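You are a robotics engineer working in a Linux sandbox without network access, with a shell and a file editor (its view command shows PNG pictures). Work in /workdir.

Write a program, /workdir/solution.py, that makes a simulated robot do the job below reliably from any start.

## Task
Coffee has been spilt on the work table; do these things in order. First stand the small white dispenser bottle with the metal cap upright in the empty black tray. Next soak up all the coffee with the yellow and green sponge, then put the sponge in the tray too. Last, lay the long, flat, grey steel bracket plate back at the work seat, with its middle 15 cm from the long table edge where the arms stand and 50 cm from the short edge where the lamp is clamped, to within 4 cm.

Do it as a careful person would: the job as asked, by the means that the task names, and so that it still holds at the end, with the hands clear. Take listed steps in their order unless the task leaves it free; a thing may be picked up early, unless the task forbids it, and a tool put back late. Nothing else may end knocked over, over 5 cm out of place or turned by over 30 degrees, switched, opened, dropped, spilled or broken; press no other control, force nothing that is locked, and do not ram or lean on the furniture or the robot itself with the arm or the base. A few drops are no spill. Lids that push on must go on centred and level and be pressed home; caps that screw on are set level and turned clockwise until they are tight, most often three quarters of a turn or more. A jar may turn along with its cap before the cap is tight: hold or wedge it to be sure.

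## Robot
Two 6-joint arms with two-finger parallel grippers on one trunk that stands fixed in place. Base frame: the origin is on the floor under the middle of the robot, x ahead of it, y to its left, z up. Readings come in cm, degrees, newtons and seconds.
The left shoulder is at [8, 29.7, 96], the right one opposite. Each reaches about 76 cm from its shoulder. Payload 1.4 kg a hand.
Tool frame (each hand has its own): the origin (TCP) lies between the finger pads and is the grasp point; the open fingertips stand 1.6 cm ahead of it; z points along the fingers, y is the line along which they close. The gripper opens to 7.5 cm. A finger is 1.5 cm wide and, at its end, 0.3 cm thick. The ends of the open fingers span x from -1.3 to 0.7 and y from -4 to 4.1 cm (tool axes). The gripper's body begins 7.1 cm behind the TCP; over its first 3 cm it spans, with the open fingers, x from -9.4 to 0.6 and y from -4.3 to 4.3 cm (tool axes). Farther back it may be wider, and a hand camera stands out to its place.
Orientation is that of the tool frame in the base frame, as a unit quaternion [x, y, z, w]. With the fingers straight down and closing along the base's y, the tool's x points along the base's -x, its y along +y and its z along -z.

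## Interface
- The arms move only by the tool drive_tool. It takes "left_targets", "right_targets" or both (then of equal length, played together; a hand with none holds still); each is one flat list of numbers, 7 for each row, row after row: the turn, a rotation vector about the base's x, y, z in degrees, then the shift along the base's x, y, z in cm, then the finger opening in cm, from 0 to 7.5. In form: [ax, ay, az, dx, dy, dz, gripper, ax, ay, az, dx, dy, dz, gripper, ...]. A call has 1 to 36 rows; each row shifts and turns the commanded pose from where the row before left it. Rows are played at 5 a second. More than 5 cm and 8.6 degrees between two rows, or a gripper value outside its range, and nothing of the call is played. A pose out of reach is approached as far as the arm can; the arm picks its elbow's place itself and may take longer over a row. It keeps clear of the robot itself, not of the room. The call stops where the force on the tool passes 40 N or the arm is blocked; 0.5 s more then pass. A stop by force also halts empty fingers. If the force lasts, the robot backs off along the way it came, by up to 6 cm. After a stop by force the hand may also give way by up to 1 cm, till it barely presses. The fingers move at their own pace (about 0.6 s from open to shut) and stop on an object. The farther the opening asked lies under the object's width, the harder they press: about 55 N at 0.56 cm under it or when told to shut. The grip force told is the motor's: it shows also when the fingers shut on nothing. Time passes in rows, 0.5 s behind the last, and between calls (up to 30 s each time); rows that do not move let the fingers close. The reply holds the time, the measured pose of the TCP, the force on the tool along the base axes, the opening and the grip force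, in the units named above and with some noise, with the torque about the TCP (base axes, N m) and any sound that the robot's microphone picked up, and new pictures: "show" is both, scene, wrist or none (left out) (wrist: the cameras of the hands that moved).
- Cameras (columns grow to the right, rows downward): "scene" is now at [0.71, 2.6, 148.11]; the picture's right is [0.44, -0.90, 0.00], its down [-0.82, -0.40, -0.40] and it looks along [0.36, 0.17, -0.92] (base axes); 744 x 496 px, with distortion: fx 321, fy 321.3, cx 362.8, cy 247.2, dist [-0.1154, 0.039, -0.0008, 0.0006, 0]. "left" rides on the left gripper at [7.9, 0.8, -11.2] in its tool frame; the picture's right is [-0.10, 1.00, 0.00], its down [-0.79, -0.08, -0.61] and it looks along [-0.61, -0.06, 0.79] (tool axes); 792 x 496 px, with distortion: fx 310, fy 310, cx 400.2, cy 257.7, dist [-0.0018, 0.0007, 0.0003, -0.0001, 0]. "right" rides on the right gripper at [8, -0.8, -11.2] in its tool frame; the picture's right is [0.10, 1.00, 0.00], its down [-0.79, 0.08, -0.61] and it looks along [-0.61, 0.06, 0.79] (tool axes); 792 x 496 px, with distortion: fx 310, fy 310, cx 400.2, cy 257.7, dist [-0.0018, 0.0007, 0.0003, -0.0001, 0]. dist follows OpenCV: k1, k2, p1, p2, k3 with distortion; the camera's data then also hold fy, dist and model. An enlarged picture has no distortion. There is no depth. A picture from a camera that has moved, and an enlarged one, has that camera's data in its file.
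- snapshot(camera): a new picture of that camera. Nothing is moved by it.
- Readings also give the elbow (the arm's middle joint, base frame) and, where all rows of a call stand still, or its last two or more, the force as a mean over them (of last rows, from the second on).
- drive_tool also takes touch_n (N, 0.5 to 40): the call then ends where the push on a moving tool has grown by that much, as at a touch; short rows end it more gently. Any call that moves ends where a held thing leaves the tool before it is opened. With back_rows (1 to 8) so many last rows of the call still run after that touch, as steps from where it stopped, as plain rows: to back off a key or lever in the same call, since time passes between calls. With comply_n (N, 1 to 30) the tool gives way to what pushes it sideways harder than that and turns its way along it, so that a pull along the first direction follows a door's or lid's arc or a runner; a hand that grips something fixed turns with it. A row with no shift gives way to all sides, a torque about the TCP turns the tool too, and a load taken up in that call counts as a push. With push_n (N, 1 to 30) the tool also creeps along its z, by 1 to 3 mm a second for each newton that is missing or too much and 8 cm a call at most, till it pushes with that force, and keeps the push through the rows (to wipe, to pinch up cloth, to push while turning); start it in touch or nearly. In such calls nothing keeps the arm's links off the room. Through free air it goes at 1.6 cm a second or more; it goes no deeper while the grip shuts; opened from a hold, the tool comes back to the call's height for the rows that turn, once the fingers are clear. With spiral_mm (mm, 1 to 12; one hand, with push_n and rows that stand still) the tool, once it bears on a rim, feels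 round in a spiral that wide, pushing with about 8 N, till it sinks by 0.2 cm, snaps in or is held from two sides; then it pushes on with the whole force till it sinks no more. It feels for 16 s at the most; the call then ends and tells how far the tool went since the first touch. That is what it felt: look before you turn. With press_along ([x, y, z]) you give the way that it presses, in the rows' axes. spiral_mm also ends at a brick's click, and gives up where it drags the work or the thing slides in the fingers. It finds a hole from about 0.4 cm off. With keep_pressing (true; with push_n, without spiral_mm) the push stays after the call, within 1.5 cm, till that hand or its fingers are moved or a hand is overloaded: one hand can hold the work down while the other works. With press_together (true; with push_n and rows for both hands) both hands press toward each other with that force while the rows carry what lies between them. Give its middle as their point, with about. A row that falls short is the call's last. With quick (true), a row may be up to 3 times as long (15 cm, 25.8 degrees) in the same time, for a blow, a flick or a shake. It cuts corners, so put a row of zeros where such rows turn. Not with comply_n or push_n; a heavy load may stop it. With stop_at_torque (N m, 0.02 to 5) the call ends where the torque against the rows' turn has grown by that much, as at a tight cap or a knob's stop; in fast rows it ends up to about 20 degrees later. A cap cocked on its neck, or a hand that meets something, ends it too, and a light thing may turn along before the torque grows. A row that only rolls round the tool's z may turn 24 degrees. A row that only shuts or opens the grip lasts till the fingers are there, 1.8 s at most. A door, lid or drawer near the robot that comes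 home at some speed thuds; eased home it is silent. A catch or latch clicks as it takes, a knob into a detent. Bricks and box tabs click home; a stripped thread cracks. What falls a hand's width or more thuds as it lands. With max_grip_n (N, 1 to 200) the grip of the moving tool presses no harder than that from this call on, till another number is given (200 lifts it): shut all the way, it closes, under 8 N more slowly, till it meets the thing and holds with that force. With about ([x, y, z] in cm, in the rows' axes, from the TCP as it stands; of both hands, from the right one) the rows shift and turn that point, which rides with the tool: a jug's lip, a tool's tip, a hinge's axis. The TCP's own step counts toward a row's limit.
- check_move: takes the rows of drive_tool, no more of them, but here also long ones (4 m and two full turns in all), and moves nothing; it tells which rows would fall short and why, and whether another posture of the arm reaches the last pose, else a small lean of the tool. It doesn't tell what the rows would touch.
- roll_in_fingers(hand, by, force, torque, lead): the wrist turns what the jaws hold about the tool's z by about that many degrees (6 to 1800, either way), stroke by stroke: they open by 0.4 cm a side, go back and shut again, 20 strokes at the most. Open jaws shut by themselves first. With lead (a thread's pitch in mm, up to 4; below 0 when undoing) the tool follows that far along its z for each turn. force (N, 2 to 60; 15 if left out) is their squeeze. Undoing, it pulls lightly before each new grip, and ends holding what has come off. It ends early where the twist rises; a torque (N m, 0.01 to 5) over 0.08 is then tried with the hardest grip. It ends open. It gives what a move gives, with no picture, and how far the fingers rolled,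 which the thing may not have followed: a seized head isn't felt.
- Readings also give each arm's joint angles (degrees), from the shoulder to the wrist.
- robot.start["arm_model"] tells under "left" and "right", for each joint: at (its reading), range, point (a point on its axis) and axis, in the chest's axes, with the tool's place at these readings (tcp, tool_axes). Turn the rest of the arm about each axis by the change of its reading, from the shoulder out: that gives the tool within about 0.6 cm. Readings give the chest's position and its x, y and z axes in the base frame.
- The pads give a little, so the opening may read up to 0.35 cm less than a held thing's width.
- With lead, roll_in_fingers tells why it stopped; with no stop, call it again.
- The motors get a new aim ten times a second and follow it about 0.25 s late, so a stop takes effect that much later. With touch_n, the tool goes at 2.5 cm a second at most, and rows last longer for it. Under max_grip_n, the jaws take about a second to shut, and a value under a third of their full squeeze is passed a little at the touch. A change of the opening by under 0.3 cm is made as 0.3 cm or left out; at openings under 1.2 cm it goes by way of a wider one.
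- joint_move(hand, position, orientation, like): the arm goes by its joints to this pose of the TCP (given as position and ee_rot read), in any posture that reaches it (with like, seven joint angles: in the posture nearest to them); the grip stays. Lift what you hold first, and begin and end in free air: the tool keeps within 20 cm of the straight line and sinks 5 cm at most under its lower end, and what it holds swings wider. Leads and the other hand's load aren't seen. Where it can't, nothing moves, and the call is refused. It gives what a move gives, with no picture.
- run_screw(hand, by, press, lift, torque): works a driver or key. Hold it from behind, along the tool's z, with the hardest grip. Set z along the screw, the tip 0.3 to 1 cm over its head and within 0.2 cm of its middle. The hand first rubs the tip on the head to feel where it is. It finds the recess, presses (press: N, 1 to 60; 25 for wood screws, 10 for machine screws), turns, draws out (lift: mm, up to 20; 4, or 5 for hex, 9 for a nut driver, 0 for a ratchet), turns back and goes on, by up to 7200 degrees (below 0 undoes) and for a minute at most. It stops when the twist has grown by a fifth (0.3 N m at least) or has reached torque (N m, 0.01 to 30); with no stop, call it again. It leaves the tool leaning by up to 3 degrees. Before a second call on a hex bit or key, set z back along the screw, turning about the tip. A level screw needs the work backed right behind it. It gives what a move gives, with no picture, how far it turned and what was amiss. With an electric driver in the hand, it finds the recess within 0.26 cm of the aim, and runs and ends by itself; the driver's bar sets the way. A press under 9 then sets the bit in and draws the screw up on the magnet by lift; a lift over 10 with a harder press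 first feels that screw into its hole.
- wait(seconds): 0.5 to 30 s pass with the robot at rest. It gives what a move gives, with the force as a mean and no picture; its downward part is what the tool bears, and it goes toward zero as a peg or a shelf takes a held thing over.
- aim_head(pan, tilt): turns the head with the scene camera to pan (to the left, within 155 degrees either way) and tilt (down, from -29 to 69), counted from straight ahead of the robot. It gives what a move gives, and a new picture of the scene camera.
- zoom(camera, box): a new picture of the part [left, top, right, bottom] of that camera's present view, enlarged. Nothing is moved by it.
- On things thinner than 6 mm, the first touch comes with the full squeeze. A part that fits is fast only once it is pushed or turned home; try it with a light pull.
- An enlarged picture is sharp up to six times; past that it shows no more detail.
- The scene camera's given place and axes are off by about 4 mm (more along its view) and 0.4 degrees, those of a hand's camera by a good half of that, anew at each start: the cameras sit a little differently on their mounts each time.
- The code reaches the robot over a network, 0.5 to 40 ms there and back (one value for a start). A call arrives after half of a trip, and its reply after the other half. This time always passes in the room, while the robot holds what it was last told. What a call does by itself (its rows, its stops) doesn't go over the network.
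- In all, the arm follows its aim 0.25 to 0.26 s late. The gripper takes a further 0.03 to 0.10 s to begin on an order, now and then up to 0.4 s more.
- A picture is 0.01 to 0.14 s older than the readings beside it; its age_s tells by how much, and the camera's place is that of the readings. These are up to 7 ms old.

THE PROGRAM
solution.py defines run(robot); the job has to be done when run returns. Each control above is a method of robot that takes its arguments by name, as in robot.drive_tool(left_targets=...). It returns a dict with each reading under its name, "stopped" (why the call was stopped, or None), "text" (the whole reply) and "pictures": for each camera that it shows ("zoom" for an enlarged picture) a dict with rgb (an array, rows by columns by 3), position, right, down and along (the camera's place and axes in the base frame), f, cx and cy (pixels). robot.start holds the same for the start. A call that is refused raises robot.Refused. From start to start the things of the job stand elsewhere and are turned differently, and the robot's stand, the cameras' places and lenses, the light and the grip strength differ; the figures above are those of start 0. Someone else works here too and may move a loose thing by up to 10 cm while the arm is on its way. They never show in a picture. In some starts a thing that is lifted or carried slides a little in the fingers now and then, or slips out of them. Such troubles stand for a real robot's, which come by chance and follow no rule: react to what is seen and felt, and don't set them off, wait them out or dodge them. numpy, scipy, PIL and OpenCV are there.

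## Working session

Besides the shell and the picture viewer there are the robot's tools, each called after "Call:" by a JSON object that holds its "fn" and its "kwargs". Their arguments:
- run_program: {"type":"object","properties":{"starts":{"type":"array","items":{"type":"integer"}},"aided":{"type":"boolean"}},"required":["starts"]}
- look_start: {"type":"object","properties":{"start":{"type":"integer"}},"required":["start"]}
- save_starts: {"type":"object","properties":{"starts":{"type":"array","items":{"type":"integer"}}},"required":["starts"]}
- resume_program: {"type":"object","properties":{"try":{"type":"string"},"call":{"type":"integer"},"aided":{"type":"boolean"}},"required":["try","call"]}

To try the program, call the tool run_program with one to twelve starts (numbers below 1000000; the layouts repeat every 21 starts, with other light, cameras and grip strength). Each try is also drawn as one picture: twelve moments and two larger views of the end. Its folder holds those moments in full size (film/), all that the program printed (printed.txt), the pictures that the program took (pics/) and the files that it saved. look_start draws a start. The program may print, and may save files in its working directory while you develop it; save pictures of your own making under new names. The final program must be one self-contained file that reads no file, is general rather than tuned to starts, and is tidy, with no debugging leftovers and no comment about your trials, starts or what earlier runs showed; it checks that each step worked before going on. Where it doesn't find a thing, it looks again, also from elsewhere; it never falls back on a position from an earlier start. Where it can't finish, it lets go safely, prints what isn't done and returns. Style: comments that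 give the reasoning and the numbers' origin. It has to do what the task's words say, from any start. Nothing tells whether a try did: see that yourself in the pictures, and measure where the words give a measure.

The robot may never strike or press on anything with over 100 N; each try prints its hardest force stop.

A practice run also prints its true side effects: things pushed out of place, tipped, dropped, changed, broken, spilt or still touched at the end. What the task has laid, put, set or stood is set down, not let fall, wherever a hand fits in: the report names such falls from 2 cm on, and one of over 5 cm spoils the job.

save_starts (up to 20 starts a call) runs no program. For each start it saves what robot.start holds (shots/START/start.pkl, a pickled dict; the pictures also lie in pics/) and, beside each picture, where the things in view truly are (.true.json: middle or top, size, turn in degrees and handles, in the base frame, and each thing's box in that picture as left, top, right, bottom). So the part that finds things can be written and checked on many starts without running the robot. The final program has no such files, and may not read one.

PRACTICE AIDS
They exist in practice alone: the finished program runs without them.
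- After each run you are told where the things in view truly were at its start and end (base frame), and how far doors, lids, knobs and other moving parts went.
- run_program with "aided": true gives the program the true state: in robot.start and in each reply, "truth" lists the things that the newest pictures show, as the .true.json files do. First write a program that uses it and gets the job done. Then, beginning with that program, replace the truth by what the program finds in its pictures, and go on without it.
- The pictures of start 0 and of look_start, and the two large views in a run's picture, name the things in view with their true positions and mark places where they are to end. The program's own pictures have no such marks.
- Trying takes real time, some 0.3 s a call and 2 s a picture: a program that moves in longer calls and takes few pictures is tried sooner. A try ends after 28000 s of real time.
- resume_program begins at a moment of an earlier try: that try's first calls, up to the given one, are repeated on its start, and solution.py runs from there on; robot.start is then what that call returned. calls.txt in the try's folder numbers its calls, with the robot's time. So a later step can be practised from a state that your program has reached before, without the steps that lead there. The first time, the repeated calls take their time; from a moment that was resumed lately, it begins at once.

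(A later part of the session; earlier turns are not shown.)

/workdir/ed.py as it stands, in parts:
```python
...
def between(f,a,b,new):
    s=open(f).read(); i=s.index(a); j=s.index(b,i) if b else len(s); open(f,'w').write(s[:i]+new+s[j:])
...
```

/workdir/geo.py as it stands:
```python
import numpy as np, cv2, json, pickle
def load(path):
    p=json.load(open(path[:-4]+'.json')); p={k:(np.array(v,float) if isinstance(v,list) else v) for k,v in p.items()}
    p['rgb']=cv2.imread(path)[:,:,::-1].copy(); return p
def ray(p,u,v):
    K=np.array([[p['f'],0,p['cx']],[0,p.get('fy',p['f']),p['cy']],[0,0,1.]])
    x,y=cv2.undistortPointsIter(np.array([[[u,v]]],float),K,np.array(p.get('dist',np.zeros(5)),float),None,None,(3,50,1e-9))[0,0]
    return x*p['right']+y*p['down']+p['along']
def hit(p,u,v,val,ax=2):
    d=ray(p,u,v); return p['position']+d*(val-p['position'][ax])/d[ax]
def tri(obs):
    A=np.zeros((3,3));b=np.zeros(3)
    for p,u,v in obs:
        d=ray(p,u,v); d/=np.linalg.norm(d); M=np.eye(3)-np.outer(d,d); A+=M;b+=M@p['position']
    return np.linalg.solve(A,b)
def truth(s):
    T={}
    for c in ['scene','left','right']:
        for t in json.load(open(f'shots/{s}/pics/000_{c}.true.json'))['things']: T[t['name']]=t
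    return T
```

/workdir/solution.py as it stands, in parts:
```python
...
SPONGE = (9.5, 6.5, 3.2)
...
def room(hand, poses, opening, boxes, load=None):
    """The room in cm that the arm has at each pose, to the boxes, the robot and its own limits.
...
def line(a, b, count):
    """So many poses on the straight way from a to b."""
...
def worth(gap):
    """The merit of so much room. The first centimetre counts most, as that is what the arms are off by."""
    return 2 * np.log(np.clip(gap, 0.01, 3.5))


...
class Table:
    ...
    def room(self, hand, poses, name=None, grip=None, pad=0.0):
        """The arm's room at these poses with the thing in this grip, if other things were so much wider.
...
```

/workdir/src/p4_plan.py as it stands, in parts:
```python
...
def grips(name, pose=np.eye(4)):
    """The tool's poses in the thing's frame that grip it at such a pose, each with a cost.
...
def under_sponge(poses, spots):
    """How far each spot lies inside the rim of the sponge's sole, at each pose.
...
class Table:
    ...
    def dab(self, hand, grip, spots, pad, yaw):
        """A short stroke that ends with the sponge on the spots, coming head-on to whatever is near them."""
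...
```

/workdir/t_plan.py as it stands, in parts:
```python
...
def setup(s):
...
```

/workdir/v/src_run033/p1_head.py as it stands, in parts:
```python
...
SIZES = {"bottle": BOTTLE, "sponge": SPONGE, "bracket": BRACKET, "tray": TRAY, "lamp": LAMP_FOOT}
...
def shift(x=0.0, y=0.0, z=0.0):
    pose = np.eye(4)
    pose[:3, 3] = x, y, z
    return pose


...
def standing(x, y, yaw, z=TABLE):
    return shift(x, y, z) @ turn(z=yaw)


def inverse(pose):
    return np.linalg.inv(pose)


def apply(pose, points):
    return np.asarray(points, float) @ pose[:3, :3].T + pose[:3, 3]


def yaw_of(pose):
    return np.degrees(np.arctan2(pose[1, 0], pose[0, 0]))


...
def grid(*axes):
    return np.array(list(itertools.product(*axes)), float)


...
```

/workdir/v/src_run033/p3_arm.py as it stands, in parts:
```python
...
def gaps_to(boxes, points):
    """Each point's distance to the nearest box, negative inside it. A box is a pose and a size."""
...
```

```bash
cd /workdir; cat src/p1_head.py; cat src/p3_arm.py
```

```text
"""Clear up spilt coffee: bottle into the tray, wipe, sponge into the tray, bracket to the seat.

The scene camera finds the things on the table. The hands are truly several degrees off their
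readings, so each hand measures a thing again with its own camera before it grips; that gives the
thing's pose in the frame of the readings, in which the grip is then exact.
Lengths are in cm and angles in degrees. A pose is a 4 x 4 matrix in the base frame.
"""
import collections
import contextlib
import copy
import functools
import itertools
import re

import cv2
import numpy as np
from scipy import ndimage, optimize, signal, spatial
from scipy.spatial.transform import Rotation

TABLE = 75.0                 # height of the table top
SEAT = (15.0, 50.0)          # the task's distances from the near edge and from the lamp's edge

# Sizes of the things (length, width, height). A thing's frame lies in the middle of its underside.
BOTTLE = (5.6, 5.6, 9.2)
SPONGE = (9.5, 6.5, 3.2)
BRACKET = (15.4, 3.9, 0.3)
TRAY = (24.0, 17.0, 2.2)
TRAY_WALL, TRAY_FLOOR = 0.8, 0.4
LAMP_FOOT = (10.0, 12.0, 3.6)        # with the switch on it; the pole stands in its middle
POLE_RADIUS = 1.1
OPEN, FINGERTIP = 7.5, 1.6           # the widest opening, and how far the tips stand ahead of the TCP
SIZES = {"bottle": BOTTLE, "sponge": SPONGE, "bracket": BRACKET, "tray": TRAY, "lamp": LAMP_FOOT}
LOG = print

# The eleven black holes in the bracket's top, measured in enlarged pictures.
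HOLES = np.array([
    [-5.213, -0.324], [-3.301, -0.344], [-1.418, -0.361], [0.444, -0.378], [2.275, -0.395],
    [4.081, -0.411], [5.864, -0.430], [-1.993, 0.803], [-0.037, 0.804], [1.895, 0.808],
    [3.794, 0.809]])
HOLES = np.c_[HOLES, np.full(len(HOLES), BRACKET[2])]


class Upset(Exception):
    """Something did not go as planned; the step is begun again."""


class Blocked(Upset):
    """The robot has stopped because the arm met something."""


class Failed(Exception):
    """A step cannot be done."""


# ------------------------------------------------------------------------------------ geometry

def shift(x=0.0, y=0.0, z=0.0):
    pose = np.eye(4)
    pose[:3, 3] = x, y, z
    return pose


def turn(x=0.0, y=0.0, z=0.0):
    """The turn by this rotation vector."""
    pose = np.eye(4)
    pose[:3, :3] = Rotation.from_rotvec([x, y, z], degrees=True).as_matrix()
    return pose


def standing(x, y, yaw, z=TABLE):
    return shift(x, y, z) @ turn(z=yaw)


def inverse(pose):
    return np.linalg.inv(pose)


def apply(pose, points):
    return np.asarray(points, float) @ pose[:3, :3].T + pose[:3, 3]


def yaw_of(pose):
    return np.degrees(np.arctan2(pose[1, 0], pose[0, 0]))


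def difference(a, b):
    """The step from pose a to pose b as a row gives it: rotation vector, then shift."""
    spin = Rotation.from_matrix(b[:3, :3] @ a[:3, :3].T).as_rotvec(degrees=True)
    return np.r_[spin, b[:3, 3] - a[:3, 3]]


def stepped(pose, step):
    """The pose turned about its own origin and shifted; the reverse of difference()."""
    result = turn(*step[:3]) @ pose
    result[:3, 3] = pose[:3, 3] + step[3:]
    return result


def apart(a, b):
    """The distance of two poses, seen from above."""
    return np.hypot(*(a[:2, 3] - b[:2, 3]))


def grid(*axes):
    return np.array(list(itertools.product(*axes)), float)


def skin(size):
    """Points all over a box of this size, about 2 cm apart."""
    return grid(*(np.linspace(0, side, int(side / 2) + 2) for side in size)) - [size[0] / 2, size[1] / 2, 0]


def upright(pose):
    """Whether a thing stands level, to 8 degrees; leaning on the tray's rim tilts it by 11 at least."""
    return pose[2, 2] > np.cos(np.radians(8))


def lying(pose):
    return pose[2, 2] < 0.5


def resting(name, pose, level=None):
    """A thing's pose on the table, without the height and, if it is level, the tilt that it seems to have."""
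    if upright(pose) if level is None else level:
        return standing(*pose[:2, 3], yaw_of(pose))
    return shift(z=TABLE - apply(pose, skin(SIZES[name]))[:, 2].min()) @ pose


def block(length, width, bottom, top, corner, edge=0.0):
    """Points whose convex hull is a block with rounded corners and rounded top and bottom edges."""
    angles = np.radians(np.arange(0, 360, 15) + 7.5)
    around = np.c_[np.cos(angles), np.sin(angles)]
    core = np.sign(around) * [length / 2 - corner, width / 2 - corner]
    rings = []
    for slope in np.radians([0, 45, 90] if edge else [0]):
        ring = core + around * (corner - edge * (1 - np.cos(slope)))
        for z in (bottom + edge * (1 - np.sin(slope)), top - edge * (1 - np.sin(slope))):
            rings.append(np.c_[ring, np.full(len(ring), z)])
    return np.vstack(rings)


def cylinder(radius, bottom, top):
    return block(2 * radius, 2 * radius, bottom, top, radius)


# Shapes as the cameras see them: stacks of convex parts, of which the last is the largest.
BOTTLE_SHAPE = [np.vstack([cylinder(2.55, 9.0, 9.2), cylinder(1.9, 8.6, 9.0)]),          # cap
                cylinder(1.9, 7.5, 8.6), block(5.6, 5.6, 0.0, 7.5, 0.7, 0.6)]            # neck and body
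SPONGE_SHAPE = [block(9.5, 6.5, 2.6, 3.2, 0.9, 0.2)]          # the green layer alone
TRAY_SHAPE = [block(24.0, 17.0, 0.0, 2.2, 1.0)]
LAMP_SHAPE = [cylinder(POLE_RADIUS, 3.0, 45.0), block(10.0, 12.0, 0.0, 3.0, 0.6, 0.5)]


# ---------------------------------------------------------------------------------------- arms

# The arms' build, from the robot's arm model. Each turns about an upright axis through its base.
BASES = {"left": np.array([6.0, 30.0, 96.0]), "right": np.array([6.0, -30.0, 96.0])}
UPPER_ARM, FOREARM, FOREARM_BEND, WRIST_LINK = 26.4, 25.22, 13.75, 7.4
WRIST = np.array([-4.4, 0.0, -16.63])          # where the last two axes meet, in the tool frame
# Ranges of shoulder, elbow and the wrist's pitch, yaw and roll.
JOINT_RANGES = np.array([[-88, 118], [2, 175], [-88, 88], [-88, 88], [-118, 118]])
# The robot's own plate, 7 over the table, and the radius of the arms' feet on it.
STAND, FOOT_RADIUS = (standing(-3, 0, 0, 72), (40, 90, 10.5)), 7.0
# The robot refuses to bring a hand into this larger box, as mapped with check_move. It takes the
# hand's balls (see arm_balls) to be so much slimmer.
KEEP_OUT = (standing(-2, 0, 0, 72), (40, 90, 14.4))
SLIMMER = np.r_[np.full(8, 1.0), np.zeros(6), 2.6, 0.0]


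def pointing(yaw=0.0, tilt=0.0):
    """The turn of a hand whose fingers point down, tilted up toward the heading yaw."""
    return turn(z=yaw) @ turn(y=180 - tilt)


def outstretched(hand, heading, reach, tilt=0.0, z=95.0):
    """A pose well above the table, straight out from the arm's base."""
    return standing(*BASES[hand][:2], heading, z) @ shift(reach) @ pointing(0, tilt)


# Where the hands wait, out of the scene camera's way.
PARKED = {"right": outstretched("right", -50, 21), "left": outstretched("left", 47, 42, 10)}


def posture(hand, poses):
    """For each pose: the slack in cm, and the places of the elbow, the forearm's end and the wrist's motor.

    The slack is what is left of the arm's reach, or to a joint's limit at 3 degrees for 1 cm.
    """
    ahead, up = poses[:, :3, 2], np.array([0.0, 0.0, 1.0])
    wrist = poses[:, :3, 3] + poses[:, :3, :3] @ WRIST
    out = (wrist - BASES[hand]) * [1, 1, 0]
    out /= np.linalg.norm(out, axis=1, keepdims=True)
    side = np.cross(up, out)

    def leaning(angle):
        return np.sin(angle)[:, None] * out + np.cos(angle)[:, None] * up

    pitch = np.arctan2((ahead * out).sum(1), ahead[:, 2])
    shoulder, knuckle = BASES[hand] + 2 * out, wrist - WRIST_LINK * leaning(pitch)
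    far, high = ((knuckle - shoulder) * out).sum(1), (knuckle - shoulder)[:, 2]
    bend = np.arccos(np.clip((far ** 2 + high ** 2 - UPPER_ARM ** 2 - FOREARM ** 2)
                             / (2 * UPPER_ARM * FOREARM), -1, 1))
    lean = np.arctan2(far, high) - np.arctan2(FOREARM * np.sin(bend), UPPER_ARM + FOREARM * np.cos(bend))
    unrolled, rolled = np.cross(side, leaning(pitch)), poses[:, :3, 0]
    roll = np.arctan2((np.cross(unrolled, rolled) * ahead).sum(1), (unrolled * rolled).sum(1))
    angles = np.degrees(np.c_[lean, bend, pitch - lean - bend, np.arcsin((ahead * side).sum(1)), roll])
    angles = (angles + [0, FOREARM_BEND, -FOREARM_BEND, 0, 0] + 180) % 360 - 180
    slack = np.minimum(np.minimum(angles - JOINT_RANGES[:, 0], JOINT_RANGES[:, 1] - angles).min(1) / 3,
                       UPPER_ARM + FOREARM - np.hypot(far, high))
    return slack, shoulder + UPPER_ARM * leaning(lean), knuckle, wrist + 6 * leaning(pitch - np.pi / 2)


def arm_balls(hand, poses, opening):
    """Balls that cover the arm at each pose: their middles and radii.

    The first 16 are the hand, and of those the first 8 are the fingers.
    """
    finger = np.array([[-0.3, 0.0, 0.7, 0.9], [-0.8, 0.2, -1.5, 1.4], [-0.8, 0.7, -4.8, 1.9],
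                       [-3.8, 0.3, -5.2, 2.0]]) + [0, opening / 2, 0, 0]
    balls = np.vstack([finger, finger * [1, -1, 1, 1],
                       grid([-2, -7], [-2.2, 2.2], [-9], [3]),                    # gripper's body
                       [[-4.4, 0, -13, 4], [-4.4, 0, -17.5, 4.5]],               # wrist
                       [[8.2, 0, -11.4, 3.2], [3.5, 0, -12.5, 2.5]]])           # camera and its boom
    middles = balls[:, :3] @ poses[:, :3, :3].transpose(0, 2, 1) + poses[:, None, :3, 3]
    _, elbow, knuckle, motor = posture(hand, poses)
    links = [np.linspace(BASES[hand], elbow, 4, False, axis=1), np.linspace(elbow, knuckle, 6, axis=1)]
    return np.concatenate([middles, motor[:, None], *links], 1), np.r_[balls[:, 3], 4.2, np.full(10, 5.0)]


def behind_arm(pic, hand, pose):
    """The pixels that the arm hides at this pose, with 1 cm to spare."""
    middles, radii = arm_balls(hand, pose[None], OPEN)
    around = np.radians(np.arange(0, 360, 30))
    ring = np.outer(np.cos(around), pic["right"]) + np.outer(np.sin(around), pic["down"])
    return covered(pic, [middle + (radius + 1) * ring for middle, radius in zip(middles[0], radii)])


def gaps_to(boxes, points):
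    """Each point's distance to the nearest box, negative inside it. A box is a pose and a size."""
    gaps = np.full(points.shape[:-1], np.inf)
    for pose, size in boxes:
        out = abs(apply(inverse(pose @ shift(z=size[2] / 2)), points)) - np.divide(size, 2)
        gaps = np.minimum(gaps, np.linalg.norm(np.maximum(out, 0), axis=-1) + np.minimum(out.max(-1), 0))
    return gaps


def room(hand, poses, opening, boxes, load=None):
    """The room in cm that the arm has at each pose, to the boxes, the robot and its own limits.

    The load is points in the tool frame. It and the fingers may touch the table.
    """
    poses = np.asarray(poses)
    middles, radii = arm_balls(hand, poses, opening)
    from_foot = np.linalg.norm((middles - BASES[hand])[..., :2], axis=-1) - FOOT_RADIUS
    limits = [posture(hand, poses)[0],
              (gaps_to([STAND, *boxes], middles) - radii).min(1),
              (middles[..., 2] - TABLE - radii)[:, 8:].min(1),
              (gaps_to([KEEP_OUT], middles[:, :16]) - radii[:16] + SLIMMER).min(1),
              (from_foot - radii)[:, :16].min(1)]
    if load is not None:
        points = load @ poses[:, :3, :3].transpose(0, 2, 1) + poses[:, None, :3, 3]
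        limits.append(gaps_to([STAND, *boxes], points).min(1))
    return np.min(limits, axis=0)


def length(a, b):
    """How far pose b is from pose a; 2.5 degrees count as 1 cm."""
    step = difference(a, b)
    return max(np.linalg.norm(step[:3]) / 2.5, np.linalg.norm(step[3:]))


def line(a, b, count):
    """So many poses on the straight way from a to b."""
    steps = np.outer(np.linspace(0, 1, count), difference(a, b))
    poses = np.tile(a, (count, 1, 1))
    poses[:, :3, :3] = Rotation.from_rotvec(steps[:, :3], degrees=True).as_matrix() @ a[:3, :3]
    poses[:, :3, 3] += steps[:, 3:]
    return poses


def stages(a, b, spacing):
    """The poses after a on the straight way to b, at most so far apart."""
    return line(a, b, int(length(a, b) / spacing) + 2)[1:]


def route(start, goal, vias, room_at):
    """A short way from start to goal over two of the vias at most, or None."""
    # Keep 3 cm of room, or less where the way begins or ends in a tighter place.
    at_start, at_goal = room_at([start, goal])

    def free(a, b, wanted):
        poses = line(a, b, int(length(a, b) / 1.5) + 2)
        need = np.min([np.full(len(poses), wanted),
                       *(has - 0.3 + 0.1 * np.linalg.norm(poses[:, :3, 3] - end[:3, 3], axis=1)
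                         for has, end in ((at_start, start), (at_goal, goal)))], axis=0)
        return (room_at(poses) >= need).all()

    for wanted in (3.0, 1.5, 0.7):
        if free(start, goal, wanted):
            return [goal]
        usable = [via for via, has in zip(vias, room_at(vias)) if has >= wanted]
        outward = [(length(start, via), via) for via in usable if free(start, via, wanted)]
        inward = [(length(via, goal), via) for via in usable if free(via, goal, wanted)]
        ways = sorted(((first + length(a, b) + last, a, b) for (first, a), (last, b)
                       in itertools.product(outward, inward)), key=lambda way: way[0])
        for _, a, b in ways:          # the short ones may all turn the wrist against its stop
            if free(a, b, wanted):
                return [a, b, goal]
    return None


class Arm:
    """One arm. pose is where it reads to be, goal where it should be."""

    def __init__(self, robot, hand):
        self.robot, self.hand, self.opening = robot, hand, OPEN
        self.read(robot.start)
        self.goal, self.first_pose = self.pose, self.pose
        self.hold = None           # how it holds its load, if it has one
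        self.offsets = []          # how far its camera has shown the fingertips beside their place

    def read(self, reply):
        self.pose = shift(*reply[self.hand + "_position"])
        self.pose[:3, :3] = Rotation.from_quat(reply[self.hand + "_ee_rot"]).as_matrix()
        self.width, self.squeeze = reply[self.hand + "_width"], reply[self.hand + "_gripper_force"]
        self.force = reply[self.hand + "_force"]

    def camera(self):
        """The data of the hand's camera where it now is."""
        pic, moved = dict(self.robot.start["pictures"][self.hand]), self.pose @ inverse(self.first_pose)
        pic.update({axis: moved[:3, :3] @ pic[axis] for axis in ("right", "down", "along")})
        return {**pic, "position": apply(moved, pic["position"])}

    def play(self, steps, **options):
        """Plays the steps as rows; says whether it came to the last."""
        for first in range(0, len(steps), 36):
            rows = steps[first:first + 36]
            targets = [float(number) for step in rows for number in (*step, self.opening)]
            reply = self.robot.drive_tool(**{self.hand + "_targets": targets}, **options)
            self.read(reply)
            if reply["stopped"]:
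                self.goal = self.pose          # a stop leaves the command where the tool is
                if "left the tool" in reply["stopped"]:
                    return False          # a soft thing that gives way can pass for that; holds() tells
                raise Blocked(reply["stopped"])
            short = re.search(r"out of reach.*?row (\d+)", reply["text"])
            self.goal = functools.reduce(stepped, rows[:int(short[1]) - 1] if short else rows, self.goal)
            if short:          # such a row ends the call while the arm is still moving
                self.read(self.robot.wait(seconds=0.5))
                return False
        return True

    def holds(self):
        return self.squeeze > 3 and self.hold.least < self.width < self.hold.most

    def move(self, *path, pace=1.5, within=6.0):
        """Goes straight from pose to pose, by pace cm a row at most.

        Sag and friction leave it up to 2.5 cm off, and up to 4.5 when it rises at full stretch.
        """
        for end in path:
            for _ in range(4):
                start, count = self.goal, int(length(self.goal, end) / pace) + 1
                done = self.play([difference(start, end) / count] * count)
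                if self.hold and not self.holds():
                    raise Upset("the %s hand has lost its hold" % self.hand)
                if done or length(start, self.goal) < 0.01:
                    break
            if length(self.pose, end) > within:
                raise Upset("the %s hand did not get to its goal" % self.hand)

    def glide(self, *path):
        """Like move(), but holds the height: on the way the soft joints would let it sink by 1.5 cm."""
        for end in path:
            for pose in stages(self.goal, end, 3.5):
                self.goal = shift(z=0.7 * (self.pose[2, 3] - self.goal[2, 3])) @ self.goal
                self.move(pose, pace=1.2)

    def settle(self, within=0.2):
        """Pushes the command on until sag and friction let the tool arrive."""
        goal = self.goal
        for _ in range(6):
            if length(self.pose, goal) < within or self.force[2] > 8:          # or it bears on something
                break
            self.goal = self.pose
            self.move(goal, pace=0.7)

    def lower(self):
        """Goes straight down by small steps until the hand bears on something with about 5 N.

        The joints' friction alone reads 3.5 N at most, though it may hold the hand through 2 cm of
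        command. Returns by how much the command has gone on since the hand slowed.
        """
        aim, pressed = self.goal, 0.0
        for _ in range(30):
            height = self.pose[2, 3]
            self.goal = shift(z=aim[2, 3] - height) @ self.pose          # undoes any drift to the side
            aim = shift(z=-0.4) @ aim
            try:
                self.move(aim, within=8)
            except Blocked:
                return 0.0
            sunk = height - self.pose[2, 3]
            pressed = pressed + 0.4 - sunk if sunk < 0.25 else 0.0
            if pressed > 3.5 or pressed and self.force[2] > 5:
                break
        return pressed

    def fingers(self, opening, force=200):
        """Opens or shuts. A stop leaves the hand slack, so it may go on; the readings show the outcome."""
        self.opening = opening
        for _ in range(3):
            with contextlib.suppress(Blocked):
                if self.play([np.zeros(6)] * 3, max_grip_n=force):
                    return
```

```bash
cd /workdir; cat t_dab.py; grep -n -A18 'def dab' v/src_run030/p4_plan.py; cat ed.py; cat build.sh
```

```text
from t_plan import *
np.set_printoptions(suppress=True,precision=2,linewidth=200)
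for s,spot in ((7,[20.8,6.6]),(16,[20.5,11.0])):
    J=setup(s); B=J.table; B.things['bottle']=max(B.destinations('bottle'),key=lambda e:e[1])[0]
    print(s,B.seat[:2,3]); spots=np.array([[*spot,75.]]); spots[0,1]=B.seat[1,3]-3.4
    for hand in BASES:
      for g,c in list(grips('sponge'))[::2]:
        best=None
        for yaw in (0,180):
            w=B.dab(hand,g,spots,0.0,yaw)
            if w:
                e=w[-1]@inverse(g); r=(under_sponge(e[None],spots)[0,0],B.room(hand,[w[-1]],'sponge',g)[0],yaw_of(e),*e[:2,3])
                if best is None or min(r[:2])>min(best[:2]): best=r
        print(hand,tl(g),np.array(best))
240:    def dab(self, hand, grip, spots, pad, yaw):
241-        """A short stroke that ends with the sponge on the spots, coming head-on to whatever is near them."""
242-        steps = np.arange(-4.5, 4.6, 0.5)
243-        ends = np.array([standing(*(spots.mean(0)[:2] + [x, y]), yaw + by)
244-                         for x, y, by in grid(steps, steps, range(-90, 91, 15))])
245-        inside = under_sponge(ends, spots).min(1)
246-        has = self.room(hand, ends @ grip, "sponge", grip, pad)
247-        merits = np.minimum(np.minimum(inside, has), 2.2) + 0.02 * (inside + np.minimum(has, 3))
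248-        if has.max() < 0.3:
249-            return None
250-        end = ends[np.where(has < 0.3, -np.inf, merits).argmax()] @ grip
251-        strokes = [line(shift(5 * np.cos(way), 5 * np.sin(way)) @ end, end, 4)
252-                   for way in np.radians(range(0, 360, 20))]
253-        return list(max(strokes, key=lambda poses: worth(self.room(hand, poses, "sponge", grip, pad)).sum()))
def sub(f,a,b):
    s=open(f).read(); assert s.count(a)==1,(f,a,s.count(a)); open(f,'w').write(s.replace(a,b))
def between(f,a,b,new):
    s=open(f).read(); i=s.index(a); j=s.index(b,i) if b else len(s); open(f,'w').write(s[:i]+new+s[j:])
H,V,A,P,T=('src/%s.py'%n for n in ('p1_head','p2_vision','p3_arm','p4_plan','p5_task'))
#!/bin/sh
# no argument: the final file (LOG lines stripped); with arguments: dev build
cd /workdir; cat src/p1_head.py src/p2_vision.py src/p3_arm.py src/p4_plan.py src/p5_task.py > solution.py
if [ -n "$1" ]; then cat "$@" >> solution.py; else sed -i '/^ *LOG[( ]/d' solution.py; fi
python3 -c "import ast;ast.parse(open('solution.py').read())"; wc -l solution.py
```

```bash
cd /workdir; cp -r src v/src_run035; cat t_plan.py; cat > t_dab2.py <<'EOF'
"""dabs near the tray: true 2-D gap between sponge and tray at the stroke's end"""
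from t_plan import *
import time
np.set_printoptions(suppress=True,precision=2,linewidth=200)
def gap2d(B,e):
    pts=apply(e,grid(np.linspace(-4.75,4.75,40),np.linspace(-3.25,3.25,30),[0]))
    return min(gaps_to([(shift(z=-50)@p,(*SIZES[n][:2],100))],pts).min() for n,p in B.things.items() if n!='sponge')
J=setup(18); B=J.table; B.near,B.right=18.4,-29.0
B.things.update(tray=standing(51.9,15.8,12),bottle=standing(57.1,16.8,12),bracket=standing(25.6,1.7,-40),sponge=standing(49.3,37.2,149))
for spot in ([36.6,23.6],[36.3,21.3],[36.2,17.4],[37.5,19.0]):
    spots=np.array([[*spot,75.]])
    for g,c in list(grips('sponge'))[2:4]:
        for pad in (0,-0.3,-0.7,-1.0):
            t=time.time(); w=B.dab('left',g,spots,pad,-90)
            if w:
                e=w[-1]@inverse(g); print(spot,pad,'inside %.1f gap %.1f'%(under_sponge(e[None],spots)[0,0],gap2d(B,e)),'stroke',np.array([gap2d(B,p@inverse(g)) for p in w]),e[:2,3],round(yaw_of(e)),'%.1fs'%(time.time()-t))
            else: print(spot,pad,None)
EOF
python3 t_dab2.py
```

```text
import sys,time,pickle
exec(''.join(open(f'src/{f}.py').read() for f in ('p1_head','p2_vision','p3_arm','p4_plan','p5_task')))
from geo import truth
LOG=lambda *a:None
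def setup(s):
    class R: start=pickle.load(open(f'shots/{s}/start.pkl','rb'))
    J=Job(R); B=J.table; T=truth(s); gl=T['stained table front']['top']; B.near,B.right=gl[0]-11,gl[1]-47
    B.things['lamp']=standing(B.near+31,B.right+3,0)
    P=grid(np.arange(-5.2,5.3,.5),np.arange(-7.5,7.6,.5),[0]); B.spill=B.wet=P[(P[:,0]/5.25)**2+(P[:,1]/7.5)**2<1]+B.seat[:3,3]+[-3,-2,0]
    for n,k,d in (('bottle','alcohol dispenser',0),('tray','black parts tray',0),('bracket','steel bracket',90)):
        if k in T: B.things[n]=standing(*T[k]['centre'][:2],T[k]['yaw']+d)
    if 'sponge' in T:
        c=np.array(T['sponge']['corners']); e=max((c[0]-c[3],c[0]-c[1]),key=np.linalg.norm); B.things['sponge']=standing(*T['sponge']['centre'][:2],np.degrees(np.arctan2(e[1],e[0])))
    for a in J.arms.values():
        def mv(*p,pace=0,a=a): a.goal=a.pose=p[-1]; J.n.append(len(p))
        a.move=a.glide=mv
    J.n=[]; J.arms['right'].goal=outstretched('right',-50,21); J.park(); J.note_slide=lambda:None
    return J
def tl(g): return round(np.degrees(np.arccos(-g[2,2])))
def has(B,hand,name,H): return room(hand,[H,shift(z=LIFT)@H,H@shift(z=-4.5),H@shift(z=-9)],HOLD[name][0],B.obstacles(name)).min()
def sim(J,name):
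    out=''; B=J.table
    for hop in range(3):
        t0=time.time(); J.n=[]; tk=B.takes(name)
        if name=='sponge' and hop==0: tk=B.wiping_takes()
        _,hand,g=next(tk,(None,None,None))
        if hand is None: raise Failed(out+'no take')
        arm=J.arms[hand]; h1=has(B,hand,name,B.things[name]@g)
        arm.opening=HOLD[name][0]; J.travel(arm,B.things[name]@g@shift(z=-HOVER)); arm.goal=shift(z=LIFT)@B.things[name]@g; J.arm,J.held,J.grip=arm,name,g; arm.width=SIZES[name][1]
        if name=='sponge' and hop==0:
            w,sh=B.lanes(hand,g); J.travel(arm,shift(z=LIFT)@w[0]); out+=f'W{len(w)},{sh:.3f} '
        p=J.carry(B.destinations(name)); B.things[name]=p; J.arm=J.held=None; arm.goal=p@g@shift(z=-HOVER); J.park()
        gp=gaps_to(B.obstacles(name),apply(p,skin(SIZES[name]))).min()
        out+=f'{name[:3]} {hand[0]}{tl(g)} {h1:.1f}/{has(B,hand,name,p@g):.1f}/{gp:.1f} {"".join(map(str,J.n))} {time.time()-t0:.0f}s|'
        if B.in_place(name): break
    return out
def whole(J):
    o=''
    for n in ('bottle','sponge','bracket'):
        try: o+=sim(J,n)
        except (Upset,Failed) as e: o+=f'{n} FAIL {e!r} | '; J.arm=J.held=None
    return o
if __name__=='__main__':
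  for s in range(21): print(s,whole(setup(s)),flush=True)
[36.6, 23.6] 0 inside 2.5 gap -1.2 stroke [ 3.55  1.88  0.22 -1.21] [36.6 25.1] -90 0.6s
[36.6, 23.6] -0.3 inside 1.6 gap 1.1 stroke [5.93 4.32 2.71 1.1 ] [34.6 26.1] -45 0.6s
[36.6, 23.6] -0.7 inside 1.8 gap 0.8 stroke [5.73 4.07 2.41 0.75] [35.1 26.1] -45 0.7s
[36.6, 23.6] -1.0 inside 1.8 gap 0.7 stroke [5.04 3.6  2.15 0.71] [34.1 25.1] -30 0.7s
[36.6, 23.6] 0 inside 2.5 gap -1.2 stroke [ 3.55  1.88  0.22 -1.21] [36.6 25.1] -90 0.6s
[36.6, 23.6] -0.3 inside 2.5 gap -1.2 stroke [ 3.45  1.79  0.12 -1.21] [35.1 23.6] -180 0.6s
[36.6, 23.6] -0.7 inside 1.6 gap 0.8 stroke [5.77 4.11 2.44 0.79] [35.6 26.6] -75 0.6s
[36.6, 23.6] -1.0 inside 1.7 gap 0.7 stroke [5.64 3.98 2.32 0.66] [36.1 26.6] -75 0.7s
[36.3, 21.3] 0 inside 1.8 gap 0.3 stroke [2.86 2.01 1.18 0.35] [33.3 20.8] 0 0.5s
[36.3, 21.3] -0.3 inside 2.2 gap -0.1 stroke [ 3.27  2.1   0.92 -0.13] [33.8 21.8] -15 0.6s
[36.3, 21.3] -0.7 inside 2.5 gap -0.6 stroke [ 3.19  1.9   0.63 -0.55] [34.3 21.3] 0 0.7s
[36.3, 21.3] -1.0 inside 1.6 gap 0.4 stroke [2.54 1.76 1.05 0.36] [33.3 22.3] -15 0.7s
[36.3, 21.3] 0 inside 1.8 gap 0.3 stroke [2.86 2.01 1.18 0.35] [33.3 20.8] -180 0.5s
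[36.3, 21.3] -0.3 inside 2.4 gap -1.2 stroke [ 3.72  2.07  0.42 -1.23] [34.8 20.8] -165 0.6s
[36.3, 21.3] -0.7 inside 2.5 gap -0.6 stroke [ 3.19  1.9   0.63 -0.55] [34.3 21.3] -180 0.6s
[36.3, 21.3] -1.0 inside 1.8 gap 0.3 stroke [2.86 2.01 1.18 0.35] [33.3 20.8] -180 0.6s
[36.2, 17.4] 0 inside 1.8 gap 0.7 stroke [4.09 2.97 1.86 0.74] [33.2 16.9] 0 0.5s
[36.2, 17.4] -0.3 inside 2.4 gap -0.9 stroke [ 4.02  2.37  0.72 -0.93] [34.2 18.4] -30 0.6s
[36.2, 17.4] -0.7 inside 1.5 gap 0.8 stroke [2.72 2.09 1.47 0.84] [33.2 16.4] 0 0.7s
[36.2, 17.4] -1.0 inside 1.8 gap 0.7 stroke [2.61 1.99 1.37 0.74] [33.2 16.9] 0 0.7s
[36.2, 17.4] 0 inside 2.2 gap 0.7 stroke [4.01 2.89 1.78 0.66] [33.7 16.9] -165 0.5s
[36.2, 17.4] -0.3 inside 1.6 gap 1.3 stroke [3.52 3.48 2.37 1.25] [33.2 16.4] -165 0.6s
[36.2, 17.4] -0.7 inside 1.7 gap 1.1 stroke [3.02 2.4  1.77 1.15] [33.2 16.9] -165 0.6s
[36.2, 17.4] -1.0 inside 2.1 gap 0.8 stroke [3.84 2.99 1.88 0.76] [33.7 16.4] -165 0.7s
[37.5, 19.0] 0 inside 0.8 gap 0.3 stroke [3.67 2.55 1.44 0.32] [33.5 17.5] 0 0.5s
[37.5, 19.0] -0.3 inside 1.6 gap -3.1 stroke [-2.94 -3.01 -3.07 -3.13] [39. 17.] -75 0.5s
[37.5, 19.0] -0.7 inside 2.5 gap -1.5 stroke [ 3.01  1.36 -0.22 -1.53] [35.5 19. ] 0 0.7s
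[37.5, 19.0] -1.0 inside 2.5 gap -1.5 stroke [ 3.01  1.36 -0.22 -1.53] [35.5 19. ] 0 0.7s
[37.5, 19.0] 0 inside 1.0 gap 0.3 stroke [3.66 2.55 1.43 0.32] [33.5 19.5] -165 0.5s
[37.5, 19.0] -0.3 inside 2.1 gap -1.3 stroke [ 3.62  1.97  0.32 -1.33] [35.5 18. ] -165 0.5s
[37.5, 19.0] -0.7 inside 2.5 gap -1.5 stroke [ 3.01  1.36 -0.22 -1.53] [35.5 19. ] -180 0.7s
[37.5, 19.0] -1.0 inside 2.5 gap -1.5 stroke [ 3.01  1.36 -0.22 -1.53] [35.5 19. ] -180 0.7s
```

```bash
cd /workdir; python3 - <<'EOF'
from ed import *
between(P,'    def dab(self, hand, grip, spots, pad, yaw):',None,'''    def clearance(self, poses):
        """How far the sponge at each pose stays from the other things seen from above, or lies over them."""
        boxes = [(shift(z=-50) @ pose, (*SIZES[name][:2], 100))
                 for name, pose in self.things.items() if name != "sponge"]
        sole = grid(*(np.linspace(-side / 2, side / 2, 13) for side in SPONGE[:2]), [0])
        return gaps_to(boxes, np.array([apply(pose, sole) for pose in poses])).min(1)

    def dab(self, hand, grip, spots, pad, yaw):
        """A short stroke that ends with the sponge on the spots, coming head-on to whatever is near them."""
        def has(poses):
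            return np.minimum(self.room(hand, poses @ grip, "sponge", grip, pad), self.clearance(poses) - pad)

        steps = np.arange(-4.5, 4.6, 0.5)
        ends = np.array([standing(*(spots.mean(0)[:2] + [x, y]), yaw + by)
                         for x, y, by in grid(steps, steps, range(-90, 91, 15))])
        ends = ends[has(ends) > 0.3]
        if not len(ends):
            return None
        # Cover is given up only for room to the things; the robot keeps clear of itself anyway.
        inside, gap = under_sponge(ends, spots).min(1), self.clearance(ends) - pad
        end = ends[(np.minimum(np.minimum(inside, gap), 2.2) + 0.02 * (inside + np.minimum(gap, 3))).argmax()]
        strokes = [line(shift(5 * np.cos(way), 5 * np.sin(way)) @ end, end, 4)
                   for way in np.radians(range(0, 360, 20))]
        return list(max(strokes, key=lambda poses: worth(has(poses)).sum()) @ grip)
''')
EOF
python3 t_dab2.py; python3 t_dab.py; ./build.sh; python3 lint.py; awk 'length>110' solution.py
```

```text
[36.6, 23.6] 0 inside 1.3 gap 1.3 stroke [6.28 4.61 2.94 1.28] [34.1 26.1] -60 0.8s
[36.6, 23.6] -0.3 inside 1.6 gap 1.1 stroke [6.08 4.42 2.76 1.11] [34.1 25.6] -45 0.8s
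[36.6, 23.6] -0.7 inside 1.7 gap 1.0 stroke [5.96 4.29 2.63 0.96] [35.6 26.6] -60 0.8s
[36.6, 23.6] -1.0 inside 1.8 gap 0.8 stroke [5.73 4.07 2.41 0.75] [35.1 26.1] -45 0.8s
[36.6, 23.6] 0 inside 1.2 gap 1.1 stroke [6.12 4.46 2.8  1.14] [36.1 27.1] -75 0.8s
[36.6, 23.6] -0.3 inside 1.3 gap 1.0 stroke [6.02 4.36 2.71 1.04] [34.6 26.6] -75 0.8s
[36.6, 23.6] -0.7 inside 1.6 gap 0.8 stroke [5.77 4.11 2.44 0.79] [35.6 26.6] -75 0.8s
[36.6, 23.6] -1.0 inside 1.7 gap 0.7 stroke [5.64 3.98 2.32 0.66] [36.1 26.6] -75 0.8s
[36.3, 21.3] 0 inside 1.0 gap 1.0 stroke [4.5  3.32 2.14 0.96] [32.8 22.8] -15 0.8s
[36.3, 21.3] -0.3 inside 1.2 gap 0.8 stroke [3.67 2.55 1.68 0.85] [32.8 20.8] 0 0.8s
[36.3, 21.3] -0.7 inside 1.3 gap 0.6 stroke [4.18 2.96 1.79 0.61] [33.3 23.3] -15 0.8s
[36.3, 21.3] -1.0 inside 1.5 gap 0.5 stroke [4.01 2.83 1.66 0.48] [33.3 22.8] -15 0.8s
[36.3, 21.3] 0 inside 1.0 gap 1.0 stroke [2.88 2.26 1.63 1.01] [32.3 21.8] -165 0.8s
[36.3, 21.3] -0.3 inside 1.2 gap 0.8 stroke [3.67 2.55 1.68 0.85] [32.8 20.8] -180 0.8s
[36.3, 21.3] -0.7 inside 1.4 gap 0.6 stroke [2.5  1.87 1.25 0.63] [32.8 21.3] -165 0.8s
[36.3, 21.3] -1.0 inside 1.5 gap 0.4 stroke [3.79 2.68 1.56 0.45] [33.3 19.8] -165 0.8s
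[36.2, 17.4] 0 inside 1.2 gap 1.3 stroke [3.21 2.58 1.96 1.33] [32.7 16.4] 0 0.8s
[36.2, 17.4] -0.3 inside 1.2 gap 1.3 stroke [3.21 2.58 1.96 1.33] [32.7 16.4] 0 0.8s
[36.2, 17.4] -0.7 inside 1.5 gap 0.8 stroke [2.72 2.09 1.47 0.84] [33.2 16.4] 0 0.8s
[36.2, 17.4] -1.0 inside 1.8 gap 0.7 stroke [2.61 1.99 1.37 0.74] [33.2 16.9] 0 0.8s
[36.2, 17.4] 0 inside 1.4 gap 1.5 stroke [3.41 2.78 2.16 1.53] [32.7 17.4] -165 0.7s
[36.2, 17.4] -0.3 inside 1.6 gap 1.3 stroke [3.52 3.48 2.37 1.25] [33.2 16.4] -165 0.8s
[36.2, 17.4] -0.7 inside 1.7 gap 1.1 stroke [3.02 2.4  1.77 1.15] [33.2 16.9] -165 0.7s
[36.2, 17.4] -1.0 inside 2.1 gap 0.8 stroke [3.84 2.99 1.88 0.76] [33.7 16.4] -165 0.7s
[37.5, 19.0] 0 inside 0.4 gap 0.4 stroke [3.77 2.66 1.54 0.43] [33.5 17. ] 0 0.7s
[37.5, 19.0] -0.3 inside 0.8 gap 0.3 stroke [3.67 2.55 1.44 0.32] [33.5 17.5] 0 0.7s
[37.5, 19.0] -0.7 inside 0.8 gap 0.3 stroke [3.67 2.55 1.44 0.32] [33.5 17.5] 0 0.7s
[37.5, 19.0] -1.0 inside 1.0 gap -0.2 stroke [ 3.18  2.06  0.95 -0.17] [34.  17.5] 0 0.7s
[37.5, 19.0] 0 inside 0.6 gap 0.6 stroke [3.97 2.86 1.74 0.63] [33.5 18. ] -165 0.8s
[37.5, 19.0] -0.3 inside 0.8 gap 0.5 stroke [3.87 2.75 1.64 0.52] [33.5 18.5] -165 0.7s
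[37.5, 19.0] -0.7 inside 1.0 gap 0.3 stroke [3.66 2.55 1.43 0.32] [33.5 19.5] -165 0.8s
[37.5, 19.0] -1.0 inside 1.1 gap 0.1 stroke [3.48 2.37 1.25 0.14] [34. 18.] -165 0.8s
7 [29. 10.]
left 0 [ 2.5   0.55  0.   22.3   6.6 ]
left 10 [ 1.08  0.51 60.   23.8   9.1 ]
left 20 [  0.38   0.37 -75.    23.8    3.6 ]
left 30 [   2.08    0.56 -150.     23.3     7.6 ]
left 35 [   2.08    0.56 -150.     23.3     7.6 ]
left 40 [   1.79    0.64 -135.     23.3     8.1 ]
left 45 [   1.79    0.64 -135.     23.3     8.1 ]
right 0 [ 2.5   0.55  0.   22.3   6.6 ]
right 10 [ 1.08  0.51 60.   23.8   9.1 ]
right 20 [  0.98   0.42 165.    24.8    7.1 ]
right 30 [  2.47   0.37 165.    22.8    6.1 ]
right 35 [  2.47   0.37 165.    22.8    6.1 ]
right 40 [  2.47   0.37 165.    22.8    6.1 ]
right 45 [  2.08   0.56 150.    23.3    5.6 ]
16 [29. 15.]
left 0 [ 2.5   0.75  0.   22.5  11.6 ]
left 10 [  1.08   0.33 -60.    23.5    9.1 ]
left 20 [   0.49    0.44 -150.     25.     12.1 ]
left 30 [   1.79    0.3  -135.     23.     13.1 ]
left 35 [   1.79    0.34 -135.     23.     13.1 ]
left 40 [   1.79    0.34 -135.     23.     13.1 ]
left 45 [   1.77    0.31 -120.     22.5    13.6 ]
right 0 [ 2.5   0.75  0.   22.5  11.6 ]
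right 10 [ 1.08  0.33 60.   23.5  14.1 ]
right 20 [  0.75   0.37 180.    24.5   12.1 ]
right 30 [  2.21   0.57 165.    23.    11.1 ]
right 35 [  2.21   0.57 165.    23.    11.1 ]
right 40 [  2.21   0.57 165.    23.    11.1 ]
right 45 [  2.21   0.57 165.    23.    11.1 ]
1541 solution.py
undefined set()
```

```bash
cd /workdir; grep -n -B30 -A32 'UPSET' runs/035_start364/log.txt | grep -v '    \. ' | cut -c1-120; cat runs/035_start364/printed.txt | head
```

```text
110-  fit sponge right 0.91
111-  sight -0.15 [-0.9 -0.5 -1.8 -0.2  2.   0.6]
112-  off 9.0 -0.89
114-  fit sponge right 0.92
115-  sight -0.18 [ 0.2  0.   0.2 -0.3  0.2  0.1]
116-  off 7.1 0.11
124-  fit sponge right 0.92
125-  sight -0.17 [ 0.7 -0.1 -0.2  0.  -0.1  0. ]
126-  off 4.1 -0.05
131-  fit sponge right 0.73
132-  sight -0.19 [ 1.2 -3.9 -1.8 -0.5  0.6  0.1]
133-  off 2.7 0.34
136-  fit sponge right 0.3
137-  sight -0.32 False
138:UPSET the sponge is no longer where it was
143-  fit sponge scene 0.99
144-found sponge [40.8 16.3 75. ] 67
145-  fit tray scene 0.9
146-found tray [54.5 -5.2 74.4] 97
147-  fit bottle scene 0.27
148-  fit bottle scene 0.87
149-found bottle [50.3 -1.5 75.3] 11
150-found bracket [36.9 -6.7 74.9] -57
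151-take sponge right 35
157-  fit sponge right 0.94
158-  sight -0.14 [ 0.8  0.4 -1.9 -0.3  2.   1. ]
159-  off 9.0 0.85
161-  fit sponge right 0.93
162-  sight -0.11 [-0.2  0.1 -0.1 -0.4  0.1 -0.1]
163-  off 7.1 0.11
166-  fit sponge right 0.88
167-  sight -0.15 [ 0.8 -0.1 -0.3 -0.1 -0.  -0. ]
168-  off 4.1 0.08
Beginning the step again: the sponge is no longer where it was
The job is done.
```

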